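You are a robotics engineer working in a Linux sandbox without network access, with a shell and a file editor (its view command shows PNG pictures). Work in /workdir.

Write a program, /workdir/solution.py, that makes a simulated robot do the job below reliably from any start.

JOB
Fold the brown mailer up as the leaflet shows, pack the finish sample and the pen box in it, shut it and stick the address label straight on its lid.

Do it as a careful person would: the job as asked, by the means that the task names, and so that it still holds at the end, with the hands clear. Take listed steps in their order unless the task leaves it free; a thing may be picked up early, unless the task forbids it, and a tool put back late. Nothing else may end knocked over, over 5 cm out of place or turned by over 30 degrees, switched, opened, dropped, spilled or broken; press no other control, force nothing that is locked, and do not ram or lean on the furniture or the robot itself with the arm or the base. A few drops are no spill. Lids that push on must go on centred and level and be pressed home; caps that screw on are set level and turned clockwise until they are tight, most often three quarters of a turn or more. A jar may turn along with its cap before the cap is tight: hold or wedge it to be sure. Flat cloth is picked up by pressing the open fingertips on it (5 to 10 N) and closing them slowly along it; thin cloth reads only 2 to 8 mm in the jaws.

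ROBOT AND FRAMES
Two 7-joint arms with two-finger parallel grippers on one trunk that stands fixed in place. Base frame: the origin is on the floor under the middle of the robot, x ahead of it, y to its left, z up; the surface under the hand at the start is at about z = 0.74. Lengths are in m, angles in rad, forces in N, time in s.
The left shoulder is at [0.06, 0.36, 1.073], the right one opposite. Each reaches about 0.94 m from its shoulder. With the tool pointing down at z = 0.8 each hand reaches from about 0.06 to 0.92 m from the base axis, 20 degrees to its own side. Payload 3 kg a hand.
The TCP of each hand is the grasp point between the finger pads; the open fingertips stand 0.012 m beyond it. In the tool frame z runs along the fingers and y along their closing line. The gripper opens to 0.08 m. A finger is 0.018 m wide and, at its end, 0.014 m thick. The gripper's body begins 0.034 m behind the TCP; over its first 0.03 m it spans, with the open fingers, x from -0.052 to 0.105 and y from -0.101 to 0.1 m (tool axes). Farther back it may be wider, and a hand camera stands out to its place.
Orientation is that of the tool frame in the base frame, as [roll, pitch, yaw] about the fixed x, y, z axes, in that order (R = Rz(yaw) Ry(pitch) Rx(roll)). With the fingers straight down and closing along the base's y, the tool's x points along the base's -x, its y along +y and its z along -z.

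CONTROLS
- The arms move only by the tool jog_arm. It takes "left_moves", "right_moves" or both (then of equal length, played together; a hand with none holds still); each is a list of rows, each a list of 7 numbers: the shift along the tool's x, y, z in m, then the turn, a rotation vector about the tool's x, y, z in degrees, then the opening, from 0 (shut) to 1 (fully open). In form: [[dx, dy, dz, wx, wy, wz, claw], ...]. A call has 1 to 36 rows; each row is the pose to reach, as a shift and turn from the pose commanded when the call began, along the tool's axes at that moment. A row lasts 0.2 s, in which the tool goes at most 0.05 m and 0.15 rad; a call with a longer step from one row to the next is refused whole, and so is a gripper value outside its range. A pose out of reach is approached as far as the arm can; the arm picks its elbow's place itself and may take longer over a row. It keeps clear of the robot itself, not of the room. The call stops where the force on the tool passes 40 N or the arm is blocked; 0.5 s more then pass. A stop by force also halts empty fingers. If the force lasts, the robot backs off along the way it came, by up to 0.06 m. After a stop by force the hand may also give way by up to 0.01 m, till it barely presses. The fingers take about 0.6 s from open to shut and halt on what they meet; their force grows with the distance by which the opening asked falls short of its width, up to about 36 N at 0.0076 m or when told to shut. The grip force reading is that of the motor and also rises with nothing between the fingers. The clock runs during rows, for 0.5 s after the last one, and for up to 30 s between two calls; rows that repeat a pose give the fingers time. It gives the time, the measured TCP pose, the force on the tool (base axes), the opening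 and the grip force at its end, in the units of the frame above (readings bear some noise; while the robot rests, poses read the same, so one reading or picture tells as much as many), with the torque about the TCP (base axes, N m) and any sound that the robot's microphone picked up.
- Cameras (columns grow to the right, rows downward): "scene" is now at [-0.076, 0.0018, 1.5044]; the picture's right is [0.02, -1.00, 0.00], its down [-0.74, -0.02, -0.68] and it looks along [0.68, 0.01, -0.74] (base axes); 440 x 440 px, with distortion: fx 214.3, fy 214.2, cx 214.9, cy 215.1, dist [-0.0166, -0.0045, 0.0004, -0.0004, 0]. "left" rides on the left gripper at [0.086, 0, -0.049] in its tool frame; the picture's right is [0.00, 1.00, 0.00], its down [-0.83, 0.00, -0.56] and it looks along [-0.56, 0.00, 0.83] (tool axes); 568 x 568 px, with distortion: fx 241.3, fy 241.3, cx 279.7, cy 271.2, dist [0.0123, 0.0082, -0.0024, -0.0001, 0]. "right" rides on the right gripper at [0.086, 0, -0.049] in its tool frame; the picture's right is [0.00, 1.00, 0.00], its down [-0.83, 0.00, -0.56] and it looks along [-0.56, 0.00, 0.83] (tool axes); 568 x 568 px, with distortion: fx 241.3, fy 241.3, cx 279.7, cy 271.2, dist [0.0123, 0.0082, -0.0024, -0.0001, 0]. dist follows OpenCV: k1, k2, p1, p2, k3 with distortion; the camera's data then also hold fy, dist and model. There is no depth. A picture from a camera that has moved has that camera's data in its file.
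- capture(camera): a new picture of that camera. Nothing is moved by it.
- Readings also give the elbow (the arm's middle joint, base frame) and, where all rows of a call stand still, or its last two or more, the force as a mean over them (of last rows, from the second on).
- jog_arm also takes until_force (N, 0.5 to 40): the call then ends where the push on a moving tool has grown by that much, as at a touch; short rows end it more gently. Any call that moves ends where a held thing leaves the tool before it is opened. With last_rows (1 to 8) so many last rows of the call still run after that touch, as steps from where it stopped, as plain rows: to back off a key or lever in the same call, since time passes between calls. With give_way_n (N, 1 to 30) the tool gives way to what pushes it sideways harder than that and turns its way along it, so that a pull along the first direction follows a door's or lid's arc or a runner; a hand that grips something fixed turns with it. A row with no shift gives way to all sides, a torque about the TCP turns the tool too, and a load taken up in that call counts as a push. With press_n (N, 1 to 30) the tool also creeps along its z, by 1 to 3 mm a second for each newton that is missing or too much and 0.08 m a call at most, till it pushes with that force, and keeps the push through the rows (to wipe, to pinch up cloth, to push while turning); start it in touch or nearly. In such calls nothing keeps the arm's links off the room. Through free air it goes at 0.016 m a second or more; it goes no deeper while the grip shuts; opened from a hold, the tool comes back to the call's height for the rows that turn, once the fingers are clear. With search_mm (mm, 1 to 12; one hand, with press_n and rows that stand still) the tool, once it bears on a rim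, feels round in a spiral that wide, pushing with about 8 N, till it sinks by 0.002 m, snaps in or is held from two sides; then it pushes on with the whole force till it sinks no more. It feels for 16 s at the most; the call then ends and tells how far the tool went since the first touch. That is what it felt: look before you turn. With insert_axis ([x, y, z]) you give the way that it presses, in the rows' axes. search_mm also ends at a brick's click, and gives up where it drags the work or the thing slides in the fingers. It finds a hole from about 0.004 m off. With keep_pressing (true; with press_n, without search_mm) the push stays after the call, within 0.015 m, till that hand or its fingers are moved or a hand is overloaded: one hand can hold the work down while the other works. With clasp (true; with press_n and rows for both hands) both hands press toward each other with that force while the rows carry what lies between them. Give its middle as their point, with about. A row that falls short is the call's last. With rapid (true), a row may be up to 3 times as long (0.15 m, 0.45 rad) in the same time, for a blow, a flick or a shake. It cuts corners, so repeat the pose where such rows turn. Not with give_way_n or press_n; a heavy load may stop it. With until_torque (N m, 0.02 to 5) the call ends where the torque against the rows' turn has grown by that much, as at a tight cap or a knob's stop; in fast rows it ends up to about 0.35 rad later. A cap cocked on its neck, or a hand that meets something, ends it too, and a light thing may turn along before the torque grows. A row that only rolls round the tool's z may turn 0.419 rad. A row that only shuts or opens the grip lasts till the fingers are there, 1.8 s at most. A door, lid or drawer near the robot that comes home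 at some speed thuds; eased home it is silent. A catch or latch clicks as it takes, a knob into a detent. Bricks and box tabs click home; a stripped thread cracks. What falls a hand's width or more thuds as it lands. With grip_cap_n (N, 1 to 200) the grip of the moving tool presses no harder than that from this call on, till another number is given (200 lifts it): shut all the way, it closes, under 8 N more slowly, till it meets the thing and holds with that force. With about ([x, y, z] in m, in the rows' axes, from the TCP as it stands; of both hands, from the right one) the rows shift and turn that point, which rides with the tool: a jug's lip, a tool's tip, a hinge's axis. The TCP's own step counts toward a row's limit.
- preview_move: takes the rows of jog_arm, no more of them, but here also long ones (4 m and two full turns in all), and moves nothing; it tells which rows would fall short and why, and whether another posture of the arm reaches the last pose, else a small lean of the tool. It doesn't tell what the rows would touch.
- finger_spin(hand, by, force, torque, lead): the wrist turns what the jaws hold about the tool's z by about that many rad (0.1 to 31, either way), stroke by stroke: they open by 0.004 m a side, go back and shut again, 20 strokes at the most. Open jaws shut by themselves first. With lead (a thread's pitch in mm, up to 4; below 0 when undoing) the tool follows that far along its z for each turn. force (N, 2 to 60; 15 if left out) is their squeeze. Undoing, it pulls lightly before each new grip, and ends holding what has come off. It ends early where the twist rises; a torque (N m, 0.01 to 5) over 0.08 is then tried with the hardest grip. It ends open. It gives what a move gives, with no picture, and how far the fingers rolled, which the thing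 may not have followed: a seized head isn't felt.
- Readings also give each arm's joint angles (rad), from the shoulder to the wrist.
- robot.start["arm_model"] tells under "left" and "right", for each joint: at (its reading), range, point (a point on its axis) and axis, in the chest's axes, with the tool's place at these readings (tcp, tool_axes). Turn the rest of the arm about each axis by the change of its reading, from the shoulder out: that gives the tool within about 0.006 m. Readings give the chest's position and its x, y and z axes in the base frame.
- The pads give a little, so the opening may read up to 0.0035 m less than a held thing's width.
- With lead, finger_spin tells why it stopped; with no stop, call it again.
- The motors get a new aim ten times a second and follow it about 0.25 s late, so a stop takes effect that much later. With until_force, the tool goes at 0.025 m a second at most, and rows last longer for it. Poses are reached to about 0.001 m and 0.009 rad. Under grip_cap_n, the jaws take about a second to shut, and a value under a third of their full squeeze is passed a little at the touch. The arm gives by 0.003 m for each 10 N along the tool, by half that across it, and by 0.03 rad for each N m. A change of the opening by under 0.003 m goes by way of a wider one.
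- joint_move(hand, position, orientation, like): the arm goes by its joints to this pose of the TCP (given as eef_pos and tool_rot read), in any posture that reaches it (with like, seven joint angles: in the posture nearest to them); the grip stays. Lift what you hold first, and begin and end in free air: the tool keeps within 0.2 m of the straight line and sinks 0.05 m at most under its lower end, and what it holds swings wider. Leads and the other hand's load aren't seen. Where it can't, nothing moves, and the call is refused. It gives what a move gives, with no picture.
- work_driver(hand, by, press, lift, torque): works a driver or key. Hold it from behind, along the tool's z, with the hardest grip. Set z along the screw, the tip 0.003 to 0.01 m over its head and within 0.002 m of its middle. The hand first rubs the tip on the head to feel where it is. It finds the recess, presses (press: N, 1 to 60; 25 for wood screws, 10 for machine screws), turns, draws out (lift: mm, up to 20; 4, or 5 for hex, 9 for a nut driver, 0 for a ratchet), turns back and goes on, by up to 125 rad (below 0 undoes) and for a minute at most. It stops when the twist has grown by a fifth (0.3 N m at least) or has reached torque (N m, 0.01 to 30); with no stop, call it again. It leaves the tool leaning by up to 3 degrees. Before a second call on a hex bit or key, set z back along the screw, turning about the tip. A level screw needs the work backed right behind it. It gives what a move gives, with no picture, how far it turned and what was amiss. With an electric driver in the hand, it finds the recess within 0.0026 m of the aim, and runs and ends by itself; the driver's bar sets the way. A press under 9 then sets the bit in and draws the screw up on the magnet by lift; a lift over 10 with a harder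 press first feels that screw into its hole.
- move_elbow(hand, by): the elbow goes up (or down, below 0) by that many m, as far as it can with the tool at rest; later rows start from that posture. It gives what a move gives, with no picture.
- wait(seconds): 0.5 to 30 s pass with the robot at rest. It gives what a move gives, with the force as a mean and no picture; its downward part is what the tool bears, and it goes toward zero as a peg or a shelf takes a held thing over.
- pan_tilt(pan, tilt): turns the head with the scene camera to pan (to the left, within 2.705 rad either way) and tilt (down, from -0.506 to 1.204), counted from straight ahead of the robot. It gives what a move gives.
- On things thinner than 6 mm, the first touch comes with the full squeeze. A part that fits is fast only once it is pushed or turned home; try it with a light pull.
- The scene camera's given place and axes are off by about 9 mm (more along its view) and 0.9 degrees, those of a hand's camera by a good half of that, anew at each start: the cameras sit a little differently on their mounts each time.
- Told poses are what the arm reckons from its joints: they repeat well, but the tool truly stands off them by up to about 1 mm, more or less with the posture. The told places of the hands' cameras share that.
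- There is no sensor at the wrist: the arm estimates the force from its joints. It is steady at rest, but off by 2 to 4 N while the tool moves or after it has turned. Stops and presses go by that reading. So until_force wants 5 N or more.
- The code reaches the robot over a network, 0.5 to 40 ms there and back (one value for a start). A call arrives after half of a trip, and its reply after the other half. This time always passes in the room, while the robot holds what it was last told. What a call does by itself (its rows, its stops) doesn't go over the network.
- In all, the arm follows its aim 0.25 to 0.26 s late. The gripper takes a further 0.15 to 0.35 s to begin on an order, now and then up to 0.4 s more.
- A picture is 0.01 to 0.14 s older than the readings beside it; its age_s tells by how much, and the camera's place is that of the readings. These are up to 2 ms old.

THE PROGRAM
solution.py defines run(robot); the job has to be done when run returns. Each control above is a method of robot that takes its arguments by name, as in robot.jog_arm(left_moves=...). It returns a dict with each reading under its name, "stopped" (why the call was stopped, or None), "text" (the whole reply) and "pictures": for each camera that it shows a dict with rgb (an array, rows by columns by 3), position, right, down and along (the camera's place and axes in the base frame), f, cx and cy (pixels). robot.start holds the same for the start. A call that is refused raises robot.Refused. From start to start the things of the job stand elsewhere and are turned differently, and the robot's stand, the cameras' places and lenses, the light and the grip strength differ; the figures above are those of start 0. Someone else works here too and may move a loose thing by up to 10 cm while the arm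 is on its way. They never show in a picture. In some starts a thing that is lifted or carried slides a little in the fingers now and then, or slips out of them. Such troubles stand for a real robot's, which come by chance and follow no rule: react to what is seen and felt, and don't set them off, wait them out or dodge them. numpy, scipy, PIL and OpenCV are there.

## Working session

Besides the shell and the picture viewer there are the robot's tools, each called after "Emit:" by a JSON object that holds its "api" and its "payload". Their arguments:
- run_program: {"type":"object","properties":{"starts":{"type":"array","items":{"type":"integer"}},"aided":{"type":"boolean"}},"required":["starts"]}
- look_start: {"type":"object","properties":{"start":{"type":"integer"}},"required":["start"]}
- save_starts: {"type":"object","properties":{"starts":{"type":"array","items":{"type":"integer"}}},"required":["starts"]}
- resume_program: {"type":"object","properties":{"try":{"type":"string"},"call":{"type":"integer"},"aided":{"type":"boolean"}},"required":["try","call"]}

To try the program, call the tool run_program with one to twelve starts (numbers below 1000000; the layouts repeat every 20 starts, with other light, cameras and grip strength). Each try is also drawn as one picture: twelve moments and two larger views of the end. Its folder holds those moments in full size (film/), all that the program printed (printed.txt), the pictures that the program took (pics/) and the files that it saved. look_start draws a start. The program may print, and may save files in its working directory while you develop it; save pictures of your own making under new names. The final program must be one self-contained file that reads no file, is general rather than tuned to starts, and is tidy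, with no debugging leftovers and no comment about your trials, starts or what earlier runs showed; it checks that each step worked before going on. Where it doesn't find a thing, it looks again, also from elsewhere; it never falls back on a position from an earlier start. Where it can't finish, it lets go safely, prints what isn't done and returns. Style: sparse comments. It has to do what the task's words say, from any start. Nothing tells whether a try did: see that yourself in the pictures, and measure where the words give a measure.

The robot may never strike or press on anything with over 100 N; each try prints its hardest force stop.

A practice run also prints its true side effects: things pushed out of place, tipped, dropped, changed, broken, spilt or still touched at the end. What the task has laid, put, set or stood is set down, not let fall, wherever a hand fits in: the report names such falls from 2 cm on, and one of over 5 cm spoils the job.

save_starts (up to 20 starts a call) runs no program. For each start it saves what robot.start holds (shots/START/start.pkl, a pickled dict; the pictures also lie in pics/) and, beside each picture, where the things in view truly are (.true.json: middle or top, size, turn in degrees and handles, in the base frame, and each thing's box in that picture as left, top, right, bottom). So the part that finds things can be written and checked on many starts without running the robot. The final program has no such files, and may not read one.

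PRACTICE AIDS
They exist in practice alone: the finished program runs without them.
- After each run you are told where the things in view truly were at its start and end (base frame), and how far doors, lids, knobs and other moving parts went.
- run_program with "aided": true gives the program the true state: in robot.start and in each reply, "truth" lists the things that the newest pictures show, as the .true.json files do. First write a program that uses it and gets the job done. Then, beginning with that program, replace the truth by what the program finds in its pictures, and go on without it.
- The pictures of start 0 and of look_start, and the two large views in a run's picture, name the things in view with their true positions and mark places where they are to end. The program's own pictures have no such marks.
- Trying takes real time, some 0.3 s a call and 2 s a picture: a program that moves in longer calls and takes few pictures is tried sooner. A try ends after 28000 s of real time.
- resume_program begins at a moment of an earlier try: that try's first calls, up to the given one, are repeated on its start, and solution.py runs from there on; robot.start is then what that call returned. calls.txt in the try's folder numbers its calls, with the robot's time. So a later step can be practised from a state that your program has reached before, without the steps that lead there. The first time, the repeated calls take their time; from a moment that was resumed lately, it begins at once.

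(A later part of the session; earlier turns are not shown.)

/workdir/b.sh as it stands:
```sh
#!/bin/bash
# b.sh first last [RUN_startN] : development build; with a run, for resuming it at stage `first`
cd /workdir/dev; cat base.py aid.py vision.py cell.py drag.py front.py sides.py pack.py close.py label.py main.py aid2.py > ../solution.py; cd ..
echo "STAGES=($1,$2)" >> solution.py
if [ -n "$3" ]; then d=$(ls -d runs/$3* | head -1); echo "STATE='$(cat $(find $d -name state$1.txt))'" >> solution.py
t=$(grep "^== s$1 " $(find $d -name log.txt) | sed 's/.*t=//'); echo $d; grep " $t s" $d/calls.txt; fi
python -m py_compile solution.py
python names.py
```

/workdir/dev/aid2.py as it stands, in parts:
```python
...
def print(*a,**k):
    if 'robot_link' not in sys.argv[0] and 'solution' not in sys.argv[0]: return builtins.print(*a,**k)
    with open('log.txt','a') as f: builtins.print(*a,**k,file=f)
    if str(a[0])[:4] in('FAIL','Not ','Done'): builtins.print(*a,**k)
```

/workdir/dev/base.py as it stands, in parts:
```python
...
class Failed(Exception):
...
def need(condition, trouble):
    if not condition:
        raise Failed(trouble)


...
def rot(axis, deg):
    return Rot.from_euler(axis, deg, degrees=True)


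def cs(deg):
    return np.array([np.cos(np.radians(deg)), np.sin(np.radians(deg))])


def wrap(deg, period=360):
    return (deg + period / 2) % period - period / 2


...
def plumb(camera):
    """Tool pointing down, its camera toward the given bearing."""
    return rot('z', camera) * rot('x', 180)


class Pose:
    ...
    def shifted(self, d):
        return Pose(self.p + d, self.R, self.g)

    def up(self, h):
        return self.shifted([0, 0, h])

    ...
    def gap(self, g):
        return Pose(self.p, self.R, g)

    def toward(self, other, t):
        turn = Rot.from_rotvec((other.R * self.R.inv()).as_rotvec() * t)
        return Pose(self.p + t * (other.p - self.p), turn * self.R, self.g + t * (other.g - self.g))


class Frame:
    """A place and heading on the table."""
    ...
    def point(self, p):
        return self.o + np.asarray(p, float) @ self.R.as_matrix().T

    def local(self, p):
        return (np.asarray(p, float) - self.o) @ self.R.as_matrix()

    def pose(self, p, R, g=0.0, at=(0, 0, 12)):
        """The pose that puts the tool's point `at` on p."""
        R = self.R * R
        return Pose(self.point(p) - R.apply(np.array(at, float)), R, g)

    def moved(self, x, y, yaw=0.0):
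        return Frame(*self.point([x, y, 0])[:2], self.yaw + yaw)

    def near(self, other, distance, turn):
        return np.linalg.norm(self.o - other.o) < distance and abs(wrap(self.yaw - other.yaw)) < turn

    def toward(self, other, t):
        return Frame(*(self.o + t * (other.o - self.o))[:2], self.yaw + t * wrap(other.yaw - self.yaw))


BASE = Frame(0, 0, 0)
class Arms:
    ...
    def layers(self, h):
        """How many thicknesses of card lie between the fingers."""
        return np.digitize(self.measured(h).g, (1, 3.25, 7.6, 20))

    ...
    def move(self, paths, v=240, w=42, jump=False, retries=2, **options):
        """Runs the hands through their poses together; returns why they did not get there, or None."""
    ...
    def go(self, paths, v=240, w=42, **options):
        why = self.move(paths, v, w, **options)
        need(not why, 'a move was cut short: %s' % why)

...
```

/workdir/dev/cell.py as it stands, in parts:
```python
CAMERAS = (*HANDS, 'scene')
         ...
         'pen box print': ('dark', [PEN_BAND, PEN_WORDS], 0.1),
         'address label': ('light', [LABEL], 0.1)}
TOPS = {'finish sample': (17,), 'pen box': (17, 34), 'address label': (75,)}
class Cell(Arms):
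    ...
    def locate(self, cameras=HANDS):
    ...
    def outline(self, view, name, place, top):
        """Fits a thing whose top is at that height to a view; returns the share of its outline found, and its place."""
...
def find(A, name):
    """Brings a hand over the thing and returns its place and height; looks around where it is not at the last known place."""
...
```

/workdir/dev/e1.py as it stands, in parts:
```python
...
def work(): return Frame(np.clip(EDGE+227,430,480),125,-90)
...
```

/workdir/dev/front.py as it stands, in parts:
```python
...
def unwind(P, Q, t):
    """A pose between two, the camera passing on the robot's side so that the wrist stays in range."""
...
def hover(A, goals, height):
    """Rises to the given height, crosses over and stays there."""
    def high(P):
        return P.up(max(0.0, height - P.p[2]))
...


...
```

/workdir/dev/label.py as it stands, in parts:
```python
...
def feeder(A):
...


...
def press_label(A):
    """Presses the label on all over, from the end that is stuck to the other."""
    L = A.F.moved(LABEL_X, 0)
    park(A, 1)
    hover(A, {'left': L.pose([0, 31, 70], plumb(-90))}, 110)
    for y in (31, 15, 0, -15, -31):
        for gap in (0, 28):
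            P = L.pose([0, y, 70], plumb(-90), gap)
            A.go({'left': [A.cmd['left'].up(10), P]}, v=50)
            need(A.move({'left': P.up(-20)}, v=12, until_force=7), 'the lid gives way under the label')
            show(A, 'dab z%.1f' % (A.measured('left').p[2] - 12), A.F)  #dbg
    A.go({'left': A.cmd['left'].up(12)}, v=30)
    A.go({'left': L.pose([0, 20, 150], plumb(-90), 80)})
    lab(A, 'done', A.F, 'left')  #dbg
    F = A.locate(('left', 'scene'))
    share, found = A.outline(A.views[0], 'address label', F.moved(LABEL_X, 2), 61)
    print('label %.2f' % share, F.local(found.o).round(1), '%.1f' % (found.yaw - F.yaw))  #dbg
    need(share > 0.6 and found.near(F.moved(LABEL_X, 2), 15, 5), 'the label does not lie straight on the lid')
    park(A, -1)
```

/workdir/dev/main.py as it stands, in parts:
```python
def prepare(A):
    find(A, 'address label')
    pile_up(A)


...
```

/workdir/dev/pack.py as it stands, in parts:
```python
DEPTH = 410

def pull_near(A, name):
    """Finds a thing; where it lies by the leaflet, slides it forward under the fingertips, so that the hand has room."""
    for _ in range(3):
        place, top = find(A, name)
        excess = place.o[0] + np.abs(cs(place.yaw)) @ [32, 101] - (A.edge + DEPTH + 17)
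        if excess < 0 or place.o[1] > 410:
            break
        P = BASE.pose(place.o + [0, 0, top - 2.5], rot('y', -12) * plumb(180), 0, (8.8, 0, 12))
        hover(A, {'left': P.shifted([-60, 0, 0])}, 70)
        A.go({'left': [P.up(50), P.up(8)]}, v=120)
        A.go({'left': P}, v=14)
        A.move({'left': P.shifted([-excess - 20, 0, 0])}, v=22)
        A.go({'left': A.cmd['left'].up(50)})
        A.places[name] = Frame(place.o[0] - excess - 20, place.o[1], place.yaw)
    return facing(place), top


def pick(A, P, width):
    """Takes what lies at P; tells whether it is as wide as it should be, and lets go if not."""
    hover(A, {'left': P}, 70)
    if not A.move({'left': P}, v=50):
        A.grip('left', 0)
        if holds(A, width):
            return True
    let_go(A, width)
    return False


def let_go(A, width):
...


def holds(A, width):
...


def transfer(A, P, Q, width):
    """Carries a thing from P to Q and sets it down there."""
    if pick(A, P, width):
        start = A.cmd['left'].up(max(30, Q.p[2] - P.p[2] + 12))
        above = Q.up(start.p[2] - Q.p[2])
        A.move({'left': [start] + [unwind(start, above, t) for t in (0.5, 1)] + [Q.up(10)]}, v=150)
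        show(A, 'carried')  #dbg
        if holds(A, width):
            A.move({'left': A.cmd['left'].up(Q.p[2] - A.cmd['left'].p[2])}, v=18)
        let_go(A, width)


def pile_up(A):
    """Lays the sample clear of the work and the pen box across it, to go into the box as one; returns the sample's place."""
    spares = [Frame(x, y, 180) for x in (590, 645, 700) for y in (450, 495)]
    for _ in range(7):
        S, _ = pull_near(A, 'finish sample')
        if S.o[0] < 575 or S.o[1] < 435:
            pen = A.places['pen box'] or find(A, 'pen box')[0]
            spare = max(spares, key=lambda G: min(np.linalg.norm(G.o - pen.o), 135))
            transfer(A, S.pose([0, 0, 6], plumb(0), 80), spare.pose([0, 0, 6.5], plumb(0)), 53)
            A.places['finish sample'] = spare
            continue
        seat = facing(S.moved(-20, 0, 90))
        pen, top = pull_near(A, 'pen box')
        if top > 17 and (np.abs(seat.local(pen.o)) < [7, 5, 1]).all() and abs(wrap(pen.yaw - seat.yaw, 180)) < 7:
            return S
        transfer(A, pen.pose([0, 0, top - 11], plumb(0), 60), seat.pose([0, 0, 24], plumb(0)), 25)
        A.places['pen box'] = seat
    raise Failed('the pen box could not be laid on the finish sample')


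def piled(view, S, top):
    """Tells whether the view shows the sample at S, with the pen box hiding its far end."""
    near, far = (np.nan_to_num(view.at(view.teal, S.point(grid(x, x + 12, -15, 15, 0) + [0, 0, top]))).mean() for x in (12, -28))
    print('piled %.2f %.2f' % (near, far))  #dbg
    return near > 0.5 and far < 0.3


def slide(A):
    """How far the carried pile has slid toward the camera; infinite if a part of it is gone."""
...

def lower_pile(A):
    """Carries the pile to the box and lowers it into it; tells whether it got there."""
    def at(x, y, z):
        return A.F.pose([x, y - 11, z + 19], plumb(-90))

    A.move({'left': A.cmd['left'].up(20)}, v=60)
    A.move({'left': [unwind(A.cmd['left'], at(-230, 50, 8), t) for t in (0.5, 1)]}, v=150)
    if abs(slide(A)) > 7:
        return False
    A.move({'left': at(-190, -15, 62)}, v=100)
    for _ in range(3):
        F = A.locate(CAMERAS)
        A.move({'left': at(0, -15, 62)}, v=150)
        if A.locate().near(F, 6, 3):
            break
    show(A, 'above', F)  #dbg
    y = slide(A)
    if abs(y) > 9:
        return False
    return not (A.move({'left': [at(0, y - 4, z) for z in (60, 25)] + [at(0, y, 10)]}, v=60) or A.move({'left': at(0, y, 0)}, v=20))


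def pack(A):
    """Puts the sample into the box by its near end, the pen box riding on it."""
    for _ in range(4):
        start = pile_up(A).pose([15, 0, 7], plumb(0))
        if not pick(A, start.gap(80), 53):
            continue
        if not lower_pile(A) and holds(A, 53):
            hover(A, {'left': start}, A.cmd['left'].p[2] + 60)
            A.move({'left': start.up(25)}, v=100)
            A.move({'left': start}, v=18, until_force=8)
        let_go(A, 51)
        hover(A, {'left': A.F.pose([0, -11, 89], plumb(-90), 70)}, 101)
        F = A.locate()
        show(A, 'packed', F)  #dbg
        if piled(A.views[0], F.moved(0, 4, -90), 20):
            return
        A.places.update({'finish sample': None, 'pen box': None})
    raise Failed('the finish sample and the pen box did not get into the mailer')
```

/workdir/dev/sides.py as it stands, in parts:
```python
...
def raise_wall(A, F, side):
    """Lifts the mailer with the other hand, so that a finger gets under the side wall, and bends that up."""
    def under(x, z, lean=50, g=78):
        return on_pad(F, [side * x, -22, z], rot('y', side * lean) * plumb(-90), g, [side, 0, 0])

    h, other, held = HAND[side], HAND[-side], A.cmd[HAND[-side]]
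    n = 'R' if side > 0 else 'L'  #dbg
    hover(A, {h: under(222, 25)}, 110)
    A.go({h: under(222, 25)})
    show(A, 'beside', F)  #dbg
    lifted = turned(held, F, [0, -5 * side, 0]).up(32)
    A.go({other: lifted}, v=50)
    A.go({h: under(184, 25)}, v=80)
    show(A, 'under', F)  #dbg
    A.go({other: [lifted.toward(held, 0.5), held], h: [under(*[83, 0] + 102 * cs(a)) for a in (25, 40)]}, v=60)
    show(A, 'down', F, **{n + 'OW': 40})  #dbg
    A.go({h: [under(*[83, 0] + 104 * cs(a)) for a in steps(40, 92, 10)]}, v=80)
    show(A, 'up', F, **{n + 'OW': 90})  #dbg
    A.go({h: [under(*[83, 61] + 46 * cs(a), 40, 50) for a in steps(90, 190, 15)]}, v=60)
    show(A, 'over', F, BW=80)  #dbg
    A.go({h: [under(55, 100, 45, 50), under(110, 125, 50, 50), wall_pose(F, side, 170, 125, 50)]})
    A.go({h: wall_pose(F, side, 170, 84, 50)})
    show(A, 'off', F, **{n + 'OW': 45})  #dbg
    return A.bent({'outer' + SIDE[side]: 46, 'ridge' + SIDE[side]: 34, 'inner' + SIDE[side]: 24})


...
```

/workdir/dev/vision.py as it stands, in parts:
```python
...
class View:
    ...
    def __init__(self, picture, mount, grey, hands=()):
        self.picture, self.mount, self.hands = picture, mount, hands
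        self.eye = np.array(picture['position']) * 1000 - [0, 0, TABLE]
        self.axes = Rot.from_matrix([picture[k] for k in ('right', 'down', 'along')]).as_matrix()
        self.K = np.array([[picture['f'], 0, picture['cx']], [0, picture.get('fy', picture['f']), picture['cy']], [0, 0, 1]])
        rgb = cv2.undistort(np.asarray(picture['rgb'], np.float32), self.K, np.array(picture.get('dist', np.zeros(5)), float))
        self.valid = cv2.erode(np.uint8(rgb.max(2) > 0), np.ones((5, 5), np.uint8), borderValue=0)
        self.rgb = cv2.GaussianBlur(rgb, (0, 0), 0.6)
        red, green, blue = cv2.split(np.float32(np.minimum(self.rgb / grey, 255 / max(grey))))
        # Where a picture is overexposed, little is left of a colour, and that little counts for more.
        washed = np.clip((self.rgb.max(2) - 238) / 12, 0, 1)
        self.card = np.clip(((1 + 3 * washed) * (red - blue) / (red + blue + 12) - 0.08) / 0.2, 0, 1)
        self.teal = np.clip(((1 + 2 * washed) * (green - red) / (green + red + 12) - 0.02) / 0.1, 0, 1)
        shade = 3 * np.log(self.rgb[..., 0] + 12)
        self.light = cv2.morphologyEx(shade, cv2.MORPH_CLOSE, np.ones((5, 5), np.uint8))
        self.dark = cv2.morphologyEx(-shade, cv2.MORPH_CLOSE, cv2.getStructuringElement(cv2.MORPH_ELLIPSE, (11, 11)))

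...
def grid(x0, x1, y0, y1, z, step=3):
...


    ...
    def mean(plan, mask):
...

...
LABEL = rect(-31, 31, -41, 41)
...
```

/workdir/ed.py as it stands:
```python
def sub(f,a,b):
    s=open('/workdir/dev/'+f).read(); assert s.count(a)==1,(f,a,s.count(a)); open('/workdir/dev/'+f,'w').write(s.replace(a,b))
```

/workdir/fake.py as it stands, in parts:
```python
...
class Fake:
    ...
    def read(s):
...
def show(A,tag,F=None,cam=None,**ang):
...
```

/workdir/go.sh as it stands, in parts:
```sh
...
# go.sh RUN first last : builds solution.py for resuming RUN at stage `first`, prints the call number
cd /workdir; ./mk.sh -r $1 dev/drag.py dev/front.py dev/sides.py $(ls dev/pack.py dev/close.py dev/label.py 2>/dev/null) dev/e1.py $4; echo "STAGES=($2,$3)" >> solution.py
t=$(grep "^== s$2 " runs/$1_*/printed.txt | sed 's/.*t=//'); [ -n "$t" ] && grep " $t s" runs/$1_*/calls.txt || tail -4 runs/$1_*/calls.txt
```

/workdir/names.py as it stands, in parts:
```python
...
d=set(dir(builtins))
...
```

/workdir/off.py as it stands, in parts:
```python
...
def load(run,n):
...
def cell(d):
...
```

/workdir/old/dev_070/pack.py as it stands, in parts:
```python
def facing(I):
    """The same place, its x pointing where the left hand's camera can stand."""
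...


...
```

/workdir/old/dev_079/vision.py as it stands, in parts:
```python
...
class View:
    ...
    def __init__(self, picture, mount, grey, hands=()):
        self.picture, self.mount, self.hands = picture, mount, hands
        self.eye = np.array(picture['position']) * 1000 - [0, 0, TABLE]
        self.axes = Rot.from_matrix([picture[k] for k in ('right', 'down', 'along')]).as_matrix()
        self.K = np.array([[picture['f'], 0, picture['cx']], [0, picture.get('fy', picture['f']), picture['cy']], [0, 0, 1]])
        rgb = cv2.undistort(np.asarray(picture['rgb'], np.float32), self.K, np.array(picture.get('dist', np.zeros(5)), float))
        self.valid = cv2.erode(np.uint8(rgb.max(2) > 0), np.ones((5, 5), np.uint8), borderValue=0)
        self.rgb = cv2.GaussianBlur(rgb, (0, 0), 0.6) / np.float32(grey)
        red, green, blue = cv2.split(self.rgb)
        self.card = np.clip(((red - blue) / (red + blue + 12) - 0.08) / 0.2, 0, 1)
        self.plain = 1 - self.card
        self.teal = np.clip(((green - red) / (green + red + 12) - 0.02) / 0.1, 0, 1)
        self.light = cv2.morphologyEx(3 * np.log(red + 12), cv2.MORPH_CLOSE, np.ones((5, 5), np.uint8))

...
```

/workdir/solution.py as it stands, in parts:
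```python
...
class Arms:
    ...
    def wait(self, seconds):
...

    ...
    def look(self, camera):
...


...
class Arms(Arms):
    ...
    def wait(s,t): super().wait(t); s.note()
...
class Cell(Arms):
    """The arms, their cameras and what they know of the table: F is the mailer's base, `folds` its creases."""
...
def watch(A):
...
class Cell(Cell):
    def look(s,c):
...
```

Emit:
{"api": "run_program", "payload": {"starts": [315,2016,2001], "aided": true}}

```text
start 315: the program ran to its end; ended at 646 s after 409 calls; force stops 0; side effects: none; picture: runs/105_start315/film.png
truly, at the start (base frame, m): brown mailer middle [0.503, 0.001, 0.741], turned 60.0 degrees; finish sample middle [0.521, 0.348, 0.748], turned 60.0 degrees; brown mailer inside top [0.5, 0.003, 0.743], turned 60.0 degrees; pen box middle [0.739, 0.063, 0.748], turned -72.0 degrees; address label middle [0.499, -0.349, 0.815], turned -97.0 degrees; label feeder middle [0.541, -0.354, 0.777], turned -97.0 degrees; brown mailer left front ear middle [0.521, -0.127, 0.741], turned to -0.0 degrees (shut 90.0, open 0.0); brown mailer front wall middle [0.573, -0.039, 0.741], turned to 0.0 degrees (shut 90.0, open 0.0); brown mailer left wall top middle [0.431, -0.125, 0.741], turned to -0.0 degrees (shut 90.0, open 0.0); brown mailer left inner wall middle [0.415, -0.153, 0.741], turned to -0.0 degrees (shut 90.0, open 0.0); brown mailer left outer wall middle [0.447, -0.097, 0.741], turned to -0.0 degrees (shut 90.0, open 0.0); leaflet middle [0.902, -0.076, 0.873], turned -94.0 degrees; brown mailer right inner wall middle [0.592, 0.155, 0.741], turned to -0.0 degrees (shut 90.0, open 0.0); brown mailer right back ear middle [0.485, 0.13, 0.741], turned to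 0.0 degrees (shut 90.0, open 0.0); brown mailer right lid wing middle [0.411, 0.162, 0.741], turned to 0.0 degrees (shut 90.0, open 0.0); brown mailer right wall top middle [0.576, 0.128, 0.741], turned to -0.0 degrees (shut 90.0, open 0.0)
truly, at the end (base frame, m): brown mailer middle [0.485, 0.092, 0.741], turned -87.0 degrees; address label middle [0.487, 0.073, 0.8], turned -87.0 degrees; brown mailer lid middle [0.488, 0.092, 0.798], turned to 93.5 degrees (shut 90.0, open 0.0); brown mailer right wall top middle [0.489, 0.012, 0.801], turned to 86.6 degrees (shut 90.0, open 0.0); brown mailer left wall top middle [0.482, 0.172, 0.801], turned to 88.6 degrees (shut 90.0, open 0.0); brown mailer right lid wing middle [0.492, 0.022, 0.777], turned to 94.4 degrees (shut 90.0, open 0.0); brown mailer back wall middle [0.537, 0.094, 0.771], turned to 89.1 degrees (shut 90.0, open 0.0); brown mailer right inner wall middle [0.489, 0.016, 0.772], turned to 92.7 degrees (shut 90.0, open 0.0); brown mailer right outer wall middle [0.489, 0.008, 0.771], turned to 89.5 degrees (shut 90.0, open 0.0); brown mailer left lid wing middle [0.486, 0.159, 0.777], turned to 103.2 degrees (shut 90.0, open 0.0); brown mailer tuck flap middle [0.438, 0.09, 0.77], turned to 85.6 degrees (shut 90.0, open 0.0); brown mailer right front ear middle [0.457, 0.01, 0.772], turned to 89.5 degrees (shut 90.0, open 0.0); brown mailer front wall middle [0.431, 0.089, 0.77], turned to 83.5 degrees (shut 90.0, open 0.0); brown mailer left inner wall middle [0.482, 0.168, 0.772], turned to 90.7 degrees (shut 90.0, open 0.0); brown mailer left outer wall middle [0.481, 0.175, 0.771], turned to 89.5 degrees (shut 90.0, open 0.0); brown mailer left front ear middle [0.449, 0.17, 0.772], turned to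 89.4 degrees (shut 90.0, open 0.0)
truly, parts that move: brown mailer left front ear turns from 90 (shut) to 0 (open) degrees: -0 at the start, -0 to 172 on the way, 89.4 at the end; brown mailer front wall turns from 90 (shut) to 0 (open) degrees: 0 at the start, 0 to 121.2 on the way, 83.5 at the end; brown mailer left wall top turns from 90 (shut) to 0 (open) degrees: -0 at the start, -0.4 to 89.7 on the way, 88.6 at the end; brown mailer left inner wall turns from 90 (shut) to 0 (open) degrees: -0 at the start, -0 to 121.7 on the way, 90.7 at the end; brown mailer left outer wall turns from 90 (shut) to 0 (open) degrees: -0 at the start, -0.2 to 90.6 on the way, 89.5 at the end; brown mailer right inner wall turns from 90 (shut) to 0 (open) degrees: -0 at the start, -0 to 110.2 on the way, 92.7 at the end; brown mailer right back ear turns from 90 (shut) to 0 (open) degrees: 0 at the start, -7.8 to 172 on the way, 89.4 at the end; brown mailer right lid wing turns from 90 (shut) to 0 (open) degrees: 0 at the start, -0.6 to 172 on the way, 94.4 at the end
FAILED the label does not lie straight on the lid

start 2016: the program ran to its end; ended at 605 s after 377 calls; force stops 0; side effects: none; picture: runs/105_start2016/film.png
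truly, at the start (base frame, m): brown mailer middle [0.455, 0.114, 0.741], turned -66.0 degrees; finish sample middle [0.369, 0.372, 0.748], turned 56.0 degrees; brown mailer inside top [0.458, 0.116, 0.743], turned -66.0 degrees; pen box middle [0.522, 0.359, 0.748], turned -124.0 degrees; address label middle [0.426, -0.245, 0.815], turned -100.0 degrees; leaflet middle [0.815, 0.008, 0.873], turned -94.0 degrees; brown mailer left inner wall middle [0.382, 0.276, 0.741], turned to -0.0 degrees (shut 90.0, open 0.0); brown mailer left wall top middle [0.395, 0.247, 0.741], turned to -0.0 degrees (shut 90.0, open 0.0); brown mailer right back ear middle [0.569, 0.053, 0.741], turned to 0.0 degrees (shut 90.0, open 0.0); brown mailer right lid wing middle [0.64, 0.094, 0.741], turned to 0.0 degrees (shut 90.0, open 0.0); brown mailer right inner wall middle [0.528, -0.048, 0.741], turned to -0.0 degrees (shut 90.0, open 0.0); brown mailer left outer wall middle [0.408, 0.217, 0.741], turned to -0.0 degrees (shut 90.0, open 0.0); brown mailer right wall top middle [0.514, -0.019, 0.741], turned to -0.0 degrees (shut 90.0, open 0.0); brown mailer left back ear middle [0.485, 0.24, 0.741], turned to 0.0 degrees (shut 90.0, open 0.0); brown mailer right outer wall middle [0.501, 0.011, 0.741], turned to -0.0 degrees (shut 90.0, open 0.0); brown mailer left front ear middle [0.34, 0.175, 0.741], turned to -0.0 degrees (shut 90.0, open 0.0)
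truly, at the end (base frame, m): brown mailer middle [0.459, 0.109, 0.741], turned -89.0 degrees; address label middle [0.461, 0.092, 0.8], turned -88.0 degrees; label feeder middle [0.469, -0.252, 0.777], turned -100.0 degrees; brown mailer left wall top middle [0.457, 0.19, 0.801], turned to 88.7 degrees (shut 90.0, open 0.0); brown mailer left outer wall middle [0.457, 0.193, 0.771], turned to 89.5 degrees (shut 90.0, open 0.0); brown mailer left lid wing middle [0.46, 0.177, 0.777], turned to 103.2 degrees (shut 90.0, open 0.0); brown mailer left inner wall middle [0.458, 0.186, 0.772], turned to 90.6 degrees (shut 90.0, open 0.0); brown mailer left front ear middle [0.425, 0.189, 0.772], turned to 89.4 degrees (shut 90.0, open 0.0); brown mailer lid middle [0.461, 0.109, 0.798], turned to 92.7 degrees (shut 90.0, open 0.0); brown mailer back wall middle [0.511, 0.111, 0.771], turned to 90.0 degrees (shut 90.0, open 0.0); sealed lacquer tin middle [0.855, -0.48, 0.778], turned -62.0 degrees; brown mailer tuck flap middle [0.411, 0.108, 0.77], turned to 86.6 degrees (shut 90.0, open 0.0); brown mailer front wall middle [0.404, 0.108, 0.77], turned to 83.6 degrees (shut 90.0, open 0.0); brown mailer right wall top middle [0.461, 0.029, 0.801], turned to 89.9 degrees (shut 90.0, open 0.0); brown mailer right lid wing middle [0.463, 0.039, 0.777], turned to 95.0 degrees (shut 90.0, open 0.0); brown mailer right inner wall middle [0.461, 0.033, 0.772], turned to 89.4 degrees (shut 90.0, open 0.0)
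truly, parts that move: brown mailer left inner wall turns from 90 (shut) to 0 (open) degrees: -0 at the start, -0 to 121.6 on the way, 90.6 at the end; brown mailer left wall top turns from 90 (shut) to 0 (open) degrees: -0 at the start, -0.4 to 90.5 on the way, 88.7 at the end; brown mailer right back ear turns from 90 (shut) to 0 (open) degrees: 0 at the start, -7.8 to 172 on the way, 89.4 at the end; brown mailer right lid wing turns from 90 (shut) to 0 (open) degrees: 0 at the start, 0 to 172 on the way, 95 at the end; brown mailer right inner wall turns from 90 (shut) to 0 (open) degrees: -0 at the start, -0 to 109.2 on the way, 89.4 at the end; brown mailer left outer wall turns from 90 (shut) to 0 (open) degrees: -0 at the start, -0.2 to 90.5 on the way, 89.5 at the end; brown mailer right wall top turns from 90 (shut) to 0 (open) degrees: -0 at the start, -0 to 98.2 on the way, 89.9 at the end; brown mailer left back ear turns from 90 (shut) to 0 (open) degrees: 0 at the start, -0.9 to 172 on the way, 89.5 at the end

start 2001: the program ran to its end; ended at 613 s after 387 calls; force stops 0; side effects: none; picture: runs/105_start2001/film.png
truly, at the start (base frame, m): brown mailer middle [0.505, -0.067, 0.741], turned -94.0 degrees; finish sample middle [0.55, 0.23, 0.748], turned -93.0 degrees; brown mailer inside top [0.509, -0.067, 0.743], turned -94.0 degrees; pen box middle [0.737, 0.15, 0.748], turned 17.0 degrees; address label middle [0.598, -0.364, 0.815], turned -58.0 degrees; label feeder middle [0.635, -0.341, 0.777], turned -58.0 degrees; brown mailer left inner wall middle [0.518, 0.11, 0.741], turned to -0.0 degrees (shut 90.0, open 0.0); brown mailer left wall top middle [0.516, 0.078, 0.741], turned to -0.0 degrees (shut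 90.0, open 0.0); brown mailer right inner wall middle [0.493, -0.244, 0.741], turned to -0.0 degrees (shut 90.0, open 0.0); brown mailer right wall top middle [0.495, -0.213, 0.741], turned to -0.0 degrees (shut 90.0, open 0.0); brown mailer right back ear middle [0.578, -0.175, 0.741], turned to 0.0 degrees (shut 90.0, open 0.0); brown mailer left outer wall middle [0.513, 0.046, 0.741], turned to -0.0 degrees (shut 90.0, open 0.0); brown mailer right outer wall middle [0.497, -0.18, 0.741], turned to -0.0 degrees (shut 90.0, open 0.0); brown mailer right lid wing middle [0.659, -0.172, 0.741], turned to 0.0 degrees (shut 90.0, open 0.0); brown mailer left front ear middle [0.433, 0.041, 0.741], turned to -0.0 degrees (shut 90.0, open 0.0); brown mailer left back ear middle [0.592, 0.03, 0.741], turned to 0.0 degrees (shut 90.0, open 0.0)
truly, at the end (base frame, m): brown mailer middle [0.492, 0.085, 0.741], turned -86.0 degrees; address label middle [0.494, 0.066, 0.8], turned -86.0 degrees; label feeder middle [0.635, -0.341, 0.777], turned -58.0 degrees; brown mailer left wall top middle [0.486, 0.165, 0.801], turned to 88.3 degrees (shut 90.0, open 0.0); brown mailer left outer wall middle [0.485, 0.168, 0.771], turned to 89.5 degrees (shut 90.0, open 0.0); brown mailer left inner wall middle [0.486, 0.161, 0.772], turned to 91.0 degrees (shut 90.0, open 0.0); brown mailer left lid wing middle [0.489, 0.152, 0.777], turned to 103.2 degrees (shut 90.0, open 0.0); brown mailer left front ear middle [0.453, 0.162, 0.772], turned to 89.5 degrees (shut 90.0, open 0.0); brown mailer lid middle [0.494, 0.085, 0.798], turned to 93.0 degrees (shut 90.0, open 0.0); brown mailer back wall middle [0.543, 0.089, 0.771], turned to 89.7 degrees (shut 90.0, open 0.0); brown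 mailer tuck flap middle [0.444, 0.081, 0.77], turned to 86.2 degrees (shut 90.0, open 0.0); brown mailer front wall middle [0.437, 0.08, 0.77], turned to 83.6 degrees (shut 90.0, open 0.0); brown mailer right wall top middle [0.498, 0.005, 0.801], turned to 90.1 degrees (shut 90.0, open 0.0); brown mailer right lid wing middle [0.5, 0.017, 0.777], turned to 101.8 degrees (shut 90.0, open 0.0); brown mailer right inner wall middle [0.497, 0.008, 0.772], turned to 89.2 degrees (shut 90.0, open 0.0)
truly, parts that move: brown mailer left inner wall turns from 90 (shut) to 0 (open) degrees: -0 at the start, -0 to 122.1 on the way, 91 at the end; brown mailer left wall top turns from 90 (shut) to 0 (open) degrees: -0 at the start, -0.2 to 90.2 on the way, 88.3 at the end; brown mailer right inner wall turns from 90 (shut) to 0 (open) degrees: -0 at the start, -2.5 to 109.9 on the way, 89.2 at the end; brown mailer right wall top turns from 90 (shut) to 0 (open) degrees: -0 at the start, -0 to 96 on the way, 90.1 at the end; brown mailer right back ear turns from 90 (shut) to 0 (open) degrees: 0 at the start, -7.8 to 172 on the way, 89.4 at the end; brown mailer left outer wall turns from 90 (shut) to 0 (open) degrees: -0 at the start, -0.3 to 90.5 on the way, 89.5 at the end; brown mailer right outer wall turns from 90 (shut) to 0 (open) degrees: -0 at the start, -2.1 to 91.3 on the way, 89.5 at the end; brown mailer right lid wing turns from 90 (shut) to 0 (open) degrees: 0 at the start, -0.4 to 172 on the way, 101.8 at the end
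```

```bash
cd /workdir && for s in 2016 2001; do echo "--$s"; W=130 ./lg 105_start$s | grep -E "left the tool|^   (fin|pen|bro)|piled|slide|^label"; done; echo; W=110 ./lg 105_start315 | grep -E "^loc|piled|slide|^label|feeder" | awk '{printf "%s %s %s %s| ", $1,$2,$3,($1~/loc/?$7" "$8" "$9:$4)}' | sed 's/loc#//g; s/err//g'
```

```text
--2016
   fin held t=28 1 -0 9 -0 0
   fin at t=33 589 495 8 0 0
   pen held t=44 1 -0 8 0 0
   pen at t=48 609 495 25 -90 0
   fin held t=401 -15 0 11 -0 0
   pen held t=401 -35 -1 -6 -90 0
piled 1.00 0.02
slide 0.96 1.1
piled 1.00 0.08
slide 0.92 1.3
   fin at t=413 457 107 11 -1 0
   pen at t=413 477 106 28 -91 0
piled 0.99 0.00
   fin at t=445 454 107 12 -1 0
   fin at t=462 459 109 11 0 0
   fin at t=464 454 110 12 -1 1
   fin at t=468 457 108 11 1 0
   fin at t=472 463 110 11 5 0
   pen at t=472 481 112 28 -85 0
STOP 497.6 stopped in row 4 (right hand): the held thing left the tool; the commanded pose is now the [] []
   fin at t=502 461 109 11 2 0
label 0.84 [19.8  1.6  0. ] 0.7
--2001
   fin held t=27 1 -0 9 0 0
   fin at t=32 590 450 8 180 0
   pen at t=46 694 150 8 17 0
   pen held t=54 -0 -0 9 0 1
   pen at t=60 609 449 25 90 0
   fin held t=394 -16 -0 10 1 0
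   pen held t=394 -36 0 -7 -90 0
piled 0.98 0.00
slide 0.96 0.0
piled 0.96 0.03
slide 0.96 -1.1
   fin at t=406 484 105 11 -180 0
   pen at t=406 503 105 28 90 0
piled 1.00 0.00
   fin at t=423 480 106 12 180 0
   pen at t=423 500 105 29 89 0
   fin at t=449 477 102 12 -180 0
   fin at t=452 483 87 11 180 0
   fin at t=454 480 87 11 -180 0
   fin at t=458 483 90 11 177 0
   fin at t=461 487 92 11 180 0
   pen at t=466 504 91 28 88 0
   fin at t=472 490 90 12 178 0
   fin at t=474 486 90 12 179 0
   fin at t=477 489 88 11 -178 0
   pen at t=477 505 88 28 90 0
   fin at t=481 493 85 12 -174 0
   pen at t=481 510 87 29 94 0
label 0.95 [19.2  3.   0. ] -0.0

11 t=76 0.93 (-1.4 -0.2 -0.5)| 12 t=92 0.97 (-1.2 -0.7 0.4)| 13 t=110 0.95 (0.0 -1.1 0.1)| 14 t=129 0.98 (0.0 -1.5 -0.4)| 15 t=146 0.98 (0.6 -0.4 -0.2)| 16 t=157 0.98 (0.8 -1.0 -0.0)| 17 t=260 0.94 (1.1 -1.2 0.4)| 18 t=268 0.96 (1.8 -0.1 -0.2)| 19 t=294 0.95 (0.8 -1.2 -0.1)| 20 t=309 0.97 (0.7 -0.2 0.2)| 21 t=309 0.97 (0.7 -0.2 0.2)| 22 t=309 0.62 (0.8 -0.2 0.2)| 23 t=375 0.97 (1.5 -0.8 -0.1)| 24 t=384 0.98 (2.0 -1.4 0.1)| 25 t=399 0.87 (2.1 -0.0 -0.0)| 26 t=399 0.88 (2.0 -0.1 -0.1)| 27 t=399 0.59 (1.6 0.1 0.0)| 28 t=435 0.99 (0.8 -0.3 -0.7)| piled 0.94 0.00 | slide 0.96 -0.4 | 33 t=452 0.97 (1.3 0.5 0.0)| 34 t=455 0.96 (-0.1 0.4 -0.3)| piled 0.97 0.00 | slide 0.96 -0.3 | 36 t=462 0.99 (-0.1 0.2 -0.3)| piled 0.96 0.00 | 37 t=464 1.00 (0.9 -0.1 -0.3)| 38 t=471 0.99 (0.8 -0.8 0.2)| 39 t=499 0.99 (1.1 -0.9 0.8)| 40 t=512 0.72 (0.6 -0.8 -0.4)| 41 t=512 0.72 (0.7 -0.8 -0.4)| 42 t=531 0.92 (-0.1 -0.4 -0.4)| 43 t=531 0.93 (-0.1 -0.4 -0.4)| 44 t=531 0.48 (-0.1 -0.3 -0.3)| 45 t=538 0.98 (0.3 -1.6 -0.7)| 46 t=540 0.99 (0.2 -2.3 -0.6)| 47 t=552 0.99 (0.4 -1.0 -0.5)| 48 t=552 0.99 (0.4 -1.0 -0.5)| 49 t=552 0.82 (0.4 -1.0 -0.5)| feeder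 [2.7 2.8] | feeder [0.1 0.1] | 53 t=584 0.97 (1.0 -0.5 -0.5)| 54 t=640 0.91 (1.2 0.9 -0.3)| label 0.28 [18.6 -9.2| 
```

```bash
cd /workdir && cat > /tmp/e.py <<'E'
from ed import sub
sub('vision.py', """        self.teal = np""", """        self.plain = 1 - self.card
        self.teal = np""")
sub('cell.py', """         'address label': ('light', [LABEL], 0.1)}""", """         'address label': ('light', [LABEL], 0.1),
         'label on card': ('plain', [LABEL], 0.1)}""")
sub('label.py', "A.outline(A.views[0], 'address label',", "A.outline(A.views[0], 'label on card',")
sub('sides.py', """    show(A, 'under', F)  #dbg
    A.go({other: [lifted.toward(held, 0.5), held], h: [under(*[83, 0] + 102 * cs(a)) for a in (25, 40)]}, v=60)
""", """    show(A, 'under', F)  #dbg
    lowering = {other: [lifted.toward(held, 0.5), held], h: [under(*[83, 0] + 102 * cs(a)) for a in (25, 40)]}
    if A.layers(other) != 1 or A.move(lowering, v=60, retries=0) or A.layers(other) != 1:
        A.go({h: [under(230, 40), under(230, 100)], other: lifted.gap(30)}, v=80)
        return False
""")
E
PYTHONPATH=. python /tmp/e.py && ./b.sh 2 99 102_start2001 && python - <<'E'
from off import *
for run in('105_start315','105_start2016','105_start2001','096_start140','096_start712','096_start4556'):
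    n=max(int(f[-6:-4]) for f in glob.glob(f'runs/{run}/d*.pkl')); d=load(run,n); A=cell(d); F=Frame(*d['F'])
    s,L=A.outline(d['views'][0],'label on card',F.moved(19,2),61); print(run,round(s,2),F.local(L.o).round(1),round(L.yaw-F.yaw,1))
E
```

```text
runs/102_start2001
74 114.5 s jog_arm
75 114.5 s capture
105_start315 0.99 [19.4  2.5  0. ] 0.1
105_start2016 0.99 [17.3  0.1  0. ] 1.0
105_start2001 0.99 [19.5  1.4  0. ] 0.3
096_start140 0.99 [20.1  0.2  0. ] 0.4
096_start712 0.99 [19.2  1.4  0. ] 1.4
096_start4556 0.99 [20.1  2.2  0. ] -0.4
```

Emit:
{"api": "resume_program", "payload": {"try": "runs/102_start2001", "call": 75, "aided": true}}

```text
start 2001: the program ran to its end; ended at 649 s after 341 calls; force stops 0; side effects: none; picture: runs/106_start2001/film.png
truly, at the start (base frame, m): brown mailer middle [0.505, -0.067, 0.741], turned -94.0 degrees; finish sample middle [0.55, 0.23, 0.748], turned -93.0 degrees; brown mailer inside top [0.509, -0.067, 0.743], turned -94.0 degrees; pen box middle [0.737, 0.15, 0.748], turned 17.0 degrees; address label middle [0.598, -0.364, 0.815], turned -58.0 degrees; label feeder middle [0.635, -0.341, 0.777], turned -58.0 degrees; brown mailer left inner wall middle [0.518, 0.11, 0.741], turned to -0.0 degrees (shut 90.0, open 0.0); brown mailer left wall top middle [0.516, 0.078, 0.741], turned to -0.0 degrees (shut 90.0, open 0.0); brown mailer right inner wall middle [0.493, -0.244, 0.741], turned to -0.0 degrees (shut 90.0, open 0.0); brown mailer right wall top middle [0.495, -0.213, 0.741], turned to -0.0 degrees (shut 90.0, open 0.0); brown mailer right back ear middle [0.578, -0.175, 0.741], turned to 0.0 degrees (shut 90.0, open 0.0); brown mailer left outer wall middle [0.513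, 0.046, 0.741], turned to -0.0 degrees (shut 90.0, open 0.0); brown mailer right outer wall middle [0.497, -0.18, 0.741], turned to -0.0 degrees (shut 90.0, open 0.0); brown mailer right lid wing middle [0.659, -0.172, 0.741], turned to 0.0 degrees (shut 90.0, open 0.0); brown mailer left front ear middle [0.433, 0.041, 0.741], turned to -0.0 degrees (shut 90.0, open 0.0); brown mailer left back ear middle [0.592, 0.03, 0.741], turned to 0.0 degrees (shut 90.0, open 0.0)
truly, at the end (base frame, m): brown mailer middle [0.478, 0.13, 0.741], turned -84.0 degrees; address label middle [0.481, 0.113, 0.8], turned -85.0 degrees; label feeder middle [0.635, -0.341, 0.777], turned -58.0 degrees; brown mailer left wall top middle [0.469, 0.21, 0.801], turned to 88.8 degrees (shut 90.0, open 0.0); brown mailer left outer wall middle [0.469, 0.214, 0.771], turned to 89.5 degrees (shut 90.0, open 0.0); brown mailer left lid wing middle [0.473, 0.197, 0.777], turned to 103.3 degrees (shut 90.0, open 0.0); brown mailer left inner wall middle [0.47, 0.206, 0.772], turned to 90.5 degrees (shut 90.0, open 0.0); brown mailer left front ear middle [0.437, 0.207, 0.772], turned to 89.4 degrees (shut 90.0, open 0.0); brown mailer lid middle [0.48, 0.131, 0.798], turned to 92.9 degrees (shut 90.0, open 0.0); brown mailer back wall middle [0.529, 0.136, 0.771], turned to 89.8 degrees (shut 90.0, open 0.0); brown mailer tuck flap middle [0.43, 0.125, 0.77], turned to 86.4 degrees (shut 90.0, open 0.0); brown mailer front wall middle [0.424, 0.125, 0.77], turned to 83.6 degrees (shut 90.0, open 0.0); brown mailer right wall top middle [0.487, 0.051, 0.801], turned to 89.7 degrees (shut 90.0, open 0.0); brown mailer right lid wing middle [0.488, 0.063, 0.777], turned to 99.4 degrees (shut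 90.0, open 0.0); brown mailer right inner wall middle [0.486, 0.054, 0.772], turned to 89.6 degrees (shut 90.0, open 0.0); brown mailer right outer wall middle [0.487, 0.047, 0.771], turned to 89.5 degrees (shut 90.0, open 0.0)
truly, parts that move: brown mailer left inner wall turns from 90 (shut) to 0 (open) degrees: -0 at the start, -0 to 122 on the way, 90.5 at the end; brown mailer left wall top turns from 90 (shut) to 0 (open) degrees: -0 at the start, -0.3 to 90.5 on the way, 88.8 at the end; brown mailer right inner wall turns from 90 (shut) to 0 (open) degrees: -0 at the start, -0 to 108 on the way, 89.6 at the end; brown mailer right wall top turns from 90 (shut) to 0 (open) degrees: -0 at the start, -0.1 to 98 on the way, 89.7 at the end; brown mailer right back ear turns from 90 (shut) to 0 (open) degrees: 0 at the start, -7.9 to 172 on the way, 89.4 at the end; brown mailer left outer wall turns from 90 (shut) to 0 (open) degrees: -0 at the start, -0.2 to 90.5 on the way, 89.5 at the end; brown mailer right outer wall turns from 90 (shut) to 0 (open) degrees: -0 at the start, -2.3 to 90.7 on the way, 89.5 at the end; brown mailer right lid wing turns from 90 (shut) to 0 (open) degrees: 0 at the start, -0.6 to 172 on the way, 99.4 at the end
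```

```bash
cd /workdir && W=130 ./lg 106_start2001 | grep -E "left the tool"; W=130 ./lg 106_start2001 10 10; echo; W=140 ./lg 102_start2001 1 1 | grep -E "carried|STOP"; W=140 ./lg 105_start2001 1 1 | grep -E "carried|STOP"; grep -n "^[0-9]* \(2[3-9]\|3[0-2]\)\.. s" runs/102_start2001/calls.txt runs/105_start2001/calls.txt | cut -d: -f3 | tr '\n' ';'
```

```text
== s10 [0.2,-0.1,-0.0,2.8,-0.0,0.4,-0.6] [1.3,0.2,-0.7,2.5,0.2,0.5,-0.3] t=420.4
pen 0.95 0.99 top 34 (611 447 91) err -0.5 0.1 0.4
fin 0.73 0.97 top 17 (591 448 -179) err -1.2 0.3 0.5
pen 1.10 0.99 top 34 (610 448 91) err -0.6 0.8 0.2
   fin held t=434 -16 -1 12 -0 0
   pen held t=434 -35 -1 -4 -89 0
piled 1.00 0.00
slide 0.96 -0.9
loc#19 t=438 0.99 d(-0.1 -0.3 -0.2) err(0.6 -0.5 0.2)
loc#20 t=441 0.98 d(-0.6 0.4 0.2) err(-0.0 -0.1 0.4)
above t=441 M(-1 1 1) -0/0  l(1 2 -2|53.4) r(-2 0 0|0.0)
piled 0.98 0.02
slide 0.96 -0.0
   fin at t=446 484 106 11 -180 0
   pen at t=446 504 105 28 91 0
loc#22 t=448 0.99 d(-0.0 0.2 -0.1) err(-0.0 0.0 0.3)
packed t=448 M(0 0 1) -0/0  l(1 2 -1|70.4) r(-2 1 0|0.0)
piled 1.00 0.00

STOP 30.0 stopped in row 12 (left hand): the held thing left the tool; the commanded pose is now the [] []
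carried t=31 M(505 -67 1) -94/0  l(1 0 0|0.0) r(-1 -3 0|80.0)
STOP 46.9 stopped in row 10 (left hand): the held thing left the tool; the commanded pose is now the [] []
carried t=48 M(505 -67 1) -94/0  l(1 0 0|0.0) r(-1 -2 0|80.0)
STOP 61.8 stopped in row 7 (left hand): the held thing left the tool; the commanded pose is now the  [] []
carried t=63 M(505 -67 1) -94/0  l(1 0 0|0.0) r(1 -3 2|80.0)
carried t=77 M(505 -67 1) -94/0  l(0 0 0|53.4) r(0 -3 1|80.0)
carried t=104 M(505 -67 1) -94/0  l(2 -1 0|25.3) r(0 -2 -1|80.0)
carried t=30 M(505 -67 1) -94/0  l(1 0 0|53.4) r(-1 -3 0|80.0)
carried t=57 M(505 -67 1) -94/0  l(3 -2 0|25.3) r(-1 -2 0|80.0)
14 23.8 s jog_arm;15 25.6 s jog_arm;16 27.2 s jog_arm;17 30.0 s jog_arm;18 31.3 s jog_arm;19 32.8 s jog_arm;14 23.6 s jog_arm;15 25.3 s jog_arm;16 26.9 s jog_arm;17 30.2 s jog_arm;18 31.4 s jog_arm;19 32.5 s jog_arm;
```

```bash
cd /workdir && cat lay.txt | head -22 && cp -r dev old/dev_106 && cat > /tmp/e.py <<'E'
from ed import sub
s=open('dev/pack.py').read()
a=s.index('def pull_near'); b=s.index('def pick')
sub('pack.py', s[a:b], '''def set_free(A, name, other):
    """Finds a thing; where the leaflet or the other thing leaves the hand no room, slides it away under the fingertips."""
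    for _ in range(4):
        place, top = find(A, name)
        excess = place.o[0] + np.abs(cs(place.yaw)) @ [32, 101] - (A.edge + DEPTH + 17)
        apart = place.o - (A.places[other] or place).o
        if excess > 0 and place.o[1] < 410:
            shift = [-excess - 20, 0, 0]
        elif 39 < np.linalg.norm(apart) < 90 and top == 17:
            shift = apart * (105 / np.linalg.norm(apart) - 1)
        else:
            return facing(place), top
        P = BASE.pose(place.o + [0, 0, top - 2.5], rot('y', -12) * plumb(180), 0, (8.8, 0, 12))
        hover(A, {'left': P.shifted([-60, 0, 0])}, 70)
        A.go({'left': [P.up(50), P.up(15)]}, v=120)
        A.move({'left': P}, v=14)
        A.move({'left': P.shifted(shift)}, v=22)
        A.go({'left': A.cmd['left'].up(50)})
        A.places[name] = Frame(*(place.o + shift)[:2], place.yaw)
    raise Failed('there is no room to grip the %s' % name)


''')
a=s.index('def pile_up'); b=s.index('def piled')
sub('pack.py', s[a:b], '''def pile_up(A, aside):
    """Lays the pen box across the sample, to go into the box as one, and returns the sample's place; `aside` is clear of the work."""
    spares = [Frame(x, y, 180) for x in (590, 645, 700) for y in (450, 495)]
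    for _ in range(12):
        S, _ = set_free(A, 'finish sample', 'pen box')
        if aside and (S.o[0] < 575 or S.o[1] < 435):
            pen = A.places['pen box'] or find(A, 'pen box')[0]
            spare = max(spares, key=lambda G: min(np.linalg.norm(G.o - pen.o), 135))
            A.places['finish sample'] = transfer(A, S.pose([0, 0, 6], plumb(0), 80), spare.pose([0, 0, 6.5], plumb(0)), 53) and spare
            continue
        seat = facing(S.moved(-20, 0, 90))
        pen, top = set_free(A, 'pen box', 'finish sample')
        if top > 17 and (np.abs(seat.local(pen.o)) < [7, 5, 1]).all() and abs(wrap(pen.yaw - seat.yaw, 180)) < 7:
            return S
        A.places['pen box'] = transfer(A, pen.pose([0, 0, top - 11], plumb(0), 60), seat.pose([0, 0, 24], plumb(0)), 25) and seat
    raise Failed('the pen box could not be laid on the finish sample')


''')
sub('pack.py', '''    """Carries a thing from P to Q and sets it down there."""
    if pick(A, P, width):
        start = A.cmd['left'].up(max(30, Q.p[2] - P.p[2] + 12))
        above = Q.up(start.p[2] - Q.p[2])
        A.move({'left': [start] + [unwind(start, above, t) for t in (0.5, 1)] + [Q.up(10)]}, v=150)
        show(A, 'carried')  #dbg
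        if holds(A, width):
            A.move({'left': A.cmd['left'].up(Q.p[2] - A.cmd['left'].p[2])}, v=18)
        let_go(A, width)
''', '''    """Carries a thing from P to Q and sets it down there; tells whether it got there."""
    if not pick(A, P, width):
        return False
    start = A.cmd['left'].up(max(30, Q.p[2] - P.p[2] + 12))
    above = Q.up(start.p[2] - Q.p[2])
    A.move({'left': [start] + [unwind(start, above, t) for t in (0.5, 1)] + [Q.up(10)]}, v=150)
    show(A, 'carried')  #dbg
    arrived = holds(A, width)
    if arrived:
        A.move({'left': A.cmd['left'].up(Q.p[2] - A.cmd['left'].p[2])}, v=18)
    let_go(A, width)
    return arrived
''')
a=s.index('def lower_pile')
sub('pack.py', s[a:], '''def lower_pile(A):
    """Carries the pile to the box and lowers it into it; tells whether it got there."""
    def at(x, y, z):
        return A.F.pose([x, y - 11, z + 19], plumb(-90))

    A.move({'left': A.cmd['left'].up(20)}, v=60)
    if holds(A, 53):
        A.move({'left': [unwind(A.cmd['left'], at(-230, 50, 8), t) for t in (0.5, 1)]}, v=150, retries=0)
    if abs(slide(A)) > 7:
        return False
    A.move({'left': at(-190, -15, 62)}, v=100)
    for _ in range(3):
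        F = A.locate(CAMERAS)
        A.move({'left': [at(-30, -15, 62), at(0, -7, 62)]}, v=150)
        if A.locate().near(F, 6, 3):
            break
    show(A, 'above', F)  #dbg
    y = slide(A)
    if abs(y) > 9:
        return False
    return not (A.move({'left': [at(0, y - 4, z) for z in (60, 25)] + [at(0, y, 10)]}, v=60, retries=0)
                or A.move({'left': at(0, y, 0)}, v=20, retries=0))


def contents(view, F):
    """Tells whether the sample and whether the pen box shows inside the box."""
    teal, plain = (np.nan_to_num(view.at(image, F.point(grid(-66, 67, -36, 43, 30)))) > 0.5 for image in (view.teal, view.plain))
    print('contents %.2f %.2f' % (teal.mean(), (plain & ~teal).mean()))  #dbg
    return teal.mean() > 0.12, (plain & ~teal).mean() > 0.1


def pack(A):
    """Puts the sample into the box by its near end, the pen box riding on it."""
    for _ in range(6):
        start = pile_up(A, aside=False).pose([15, 0, 7], plumb(0))
        if not pick(A, start.gap(80), 53):
            continue
        if not lower_pile(A) and holds(A, 53):
            hover(A, {'left': start}, A.cmd['left'].p[2] + 60)
            A.move({'left': start.up(25)}, v=100)
            A.move({'left': start}, v=18, until_force=8)
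        let_go(A, 51)
        hover(A, {'left': A.F.pose([0, -11, 89], plumb(-90), 70)}, 101)
        F = A.locate()
        show(A, 'packed', F)  #dbg
        inside = contents(A.views[0], F)
        if all(inside):
            return
        need(not any(inside), 'only one of the two things has got into the mailer')
        if F.o[1] - feeder(A)[1] > 320 and F.o[1] > 70:
            # What has dropped beside the box can only be gripped with the box out of the way.
            transfer(A, F.pose([-80, -22, 42], plumb(-90), 36), F.pose([20, -22, 42], plumb(-90)), 9)
            A.F = F.moved(100, 0)
            A.locate(CAMERAS)
        A.places.update({'finish sample': None, 'pen box': None})
    raise Failed('the finish sample and the pen box did not get into the mailer')
''')
sub('main.py', "    pile_up(A)\n", "    pile_up(A, aside=True)\n")
E
PYTHONPATH=. python /tmp/e.py && ./b.sh 10 10 105_start2001
```

```text
0 345 674 -309 -107.0
1 345 598 -364 -58.0
2 295 422 -505 -90.0
3 295 437 -310 -84.0
4 295 594 -272 -68.0
5 245 371 -357 -89.0
6 245 568 -471 -55.0
7 295 609 -352 -118.0
8 245 455 -362 -57.0
9 295 404 -330 -65.0
10 245 471 -465 -63.0
11 295 379 -281 -82.0
12 295 547 -362 -56.0
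13 295 538 -315 -120.0
14 295 475 -264 -70.0
15 345 499 -349 -97.0
16 245 426 -245 -100.0
17 295 458 -386 -75.0
18 345 467 -316 -78.0
19 345 599 -408 -67.0
runs/105_start2001
224 380.6 s jog_arm
225 380.6 s capture
226 380.6 s capture
```

```bash
cd /workdir && cat > dev/inject.py <<'E'
DROPS=[]; CNT=[0]
_lp=lower_pile
def lower_pile(A):
    CNT[0]=0; r=_lp(A)
    if DROPS: DROPS.pop(0)
    return r
_mv=Cell.move
def mv(s,paths,*a,**k):
    if sys._getframe(1).f_code is _lp.__code__:
        CNT[0]+=1
        if DROPS and DROPS[0][0]==CNT[0]:
            p=paths['left']; p=p if isinstance(p,Pose) else p[-1]
            P=s.cmd['left'].toward(p,DROPS[0][1])
            _mv(s,{'left':P},*a,**k); _mv(s,{'left':P.gap(60)}); _mv(s,{'left':P.up(25).gap(60)}); _mv(s,{'left':P.up(25).gap(0)}); s.look('left'); s.wait(.5); watch(s); print('DROP',DROPS[0])
            if k.get('retries')==0: return 'left the tool'
    return _mv(s,paths,*a,**k)
Cell.move=mv
E
cat dev/inject.py >> solution.py; echo "DROPS+=[(2,.7),(3,1),(4,.3),(4,1)]" >> solution.py; python -m py_compile solution.py
```

```text
(no output)
```

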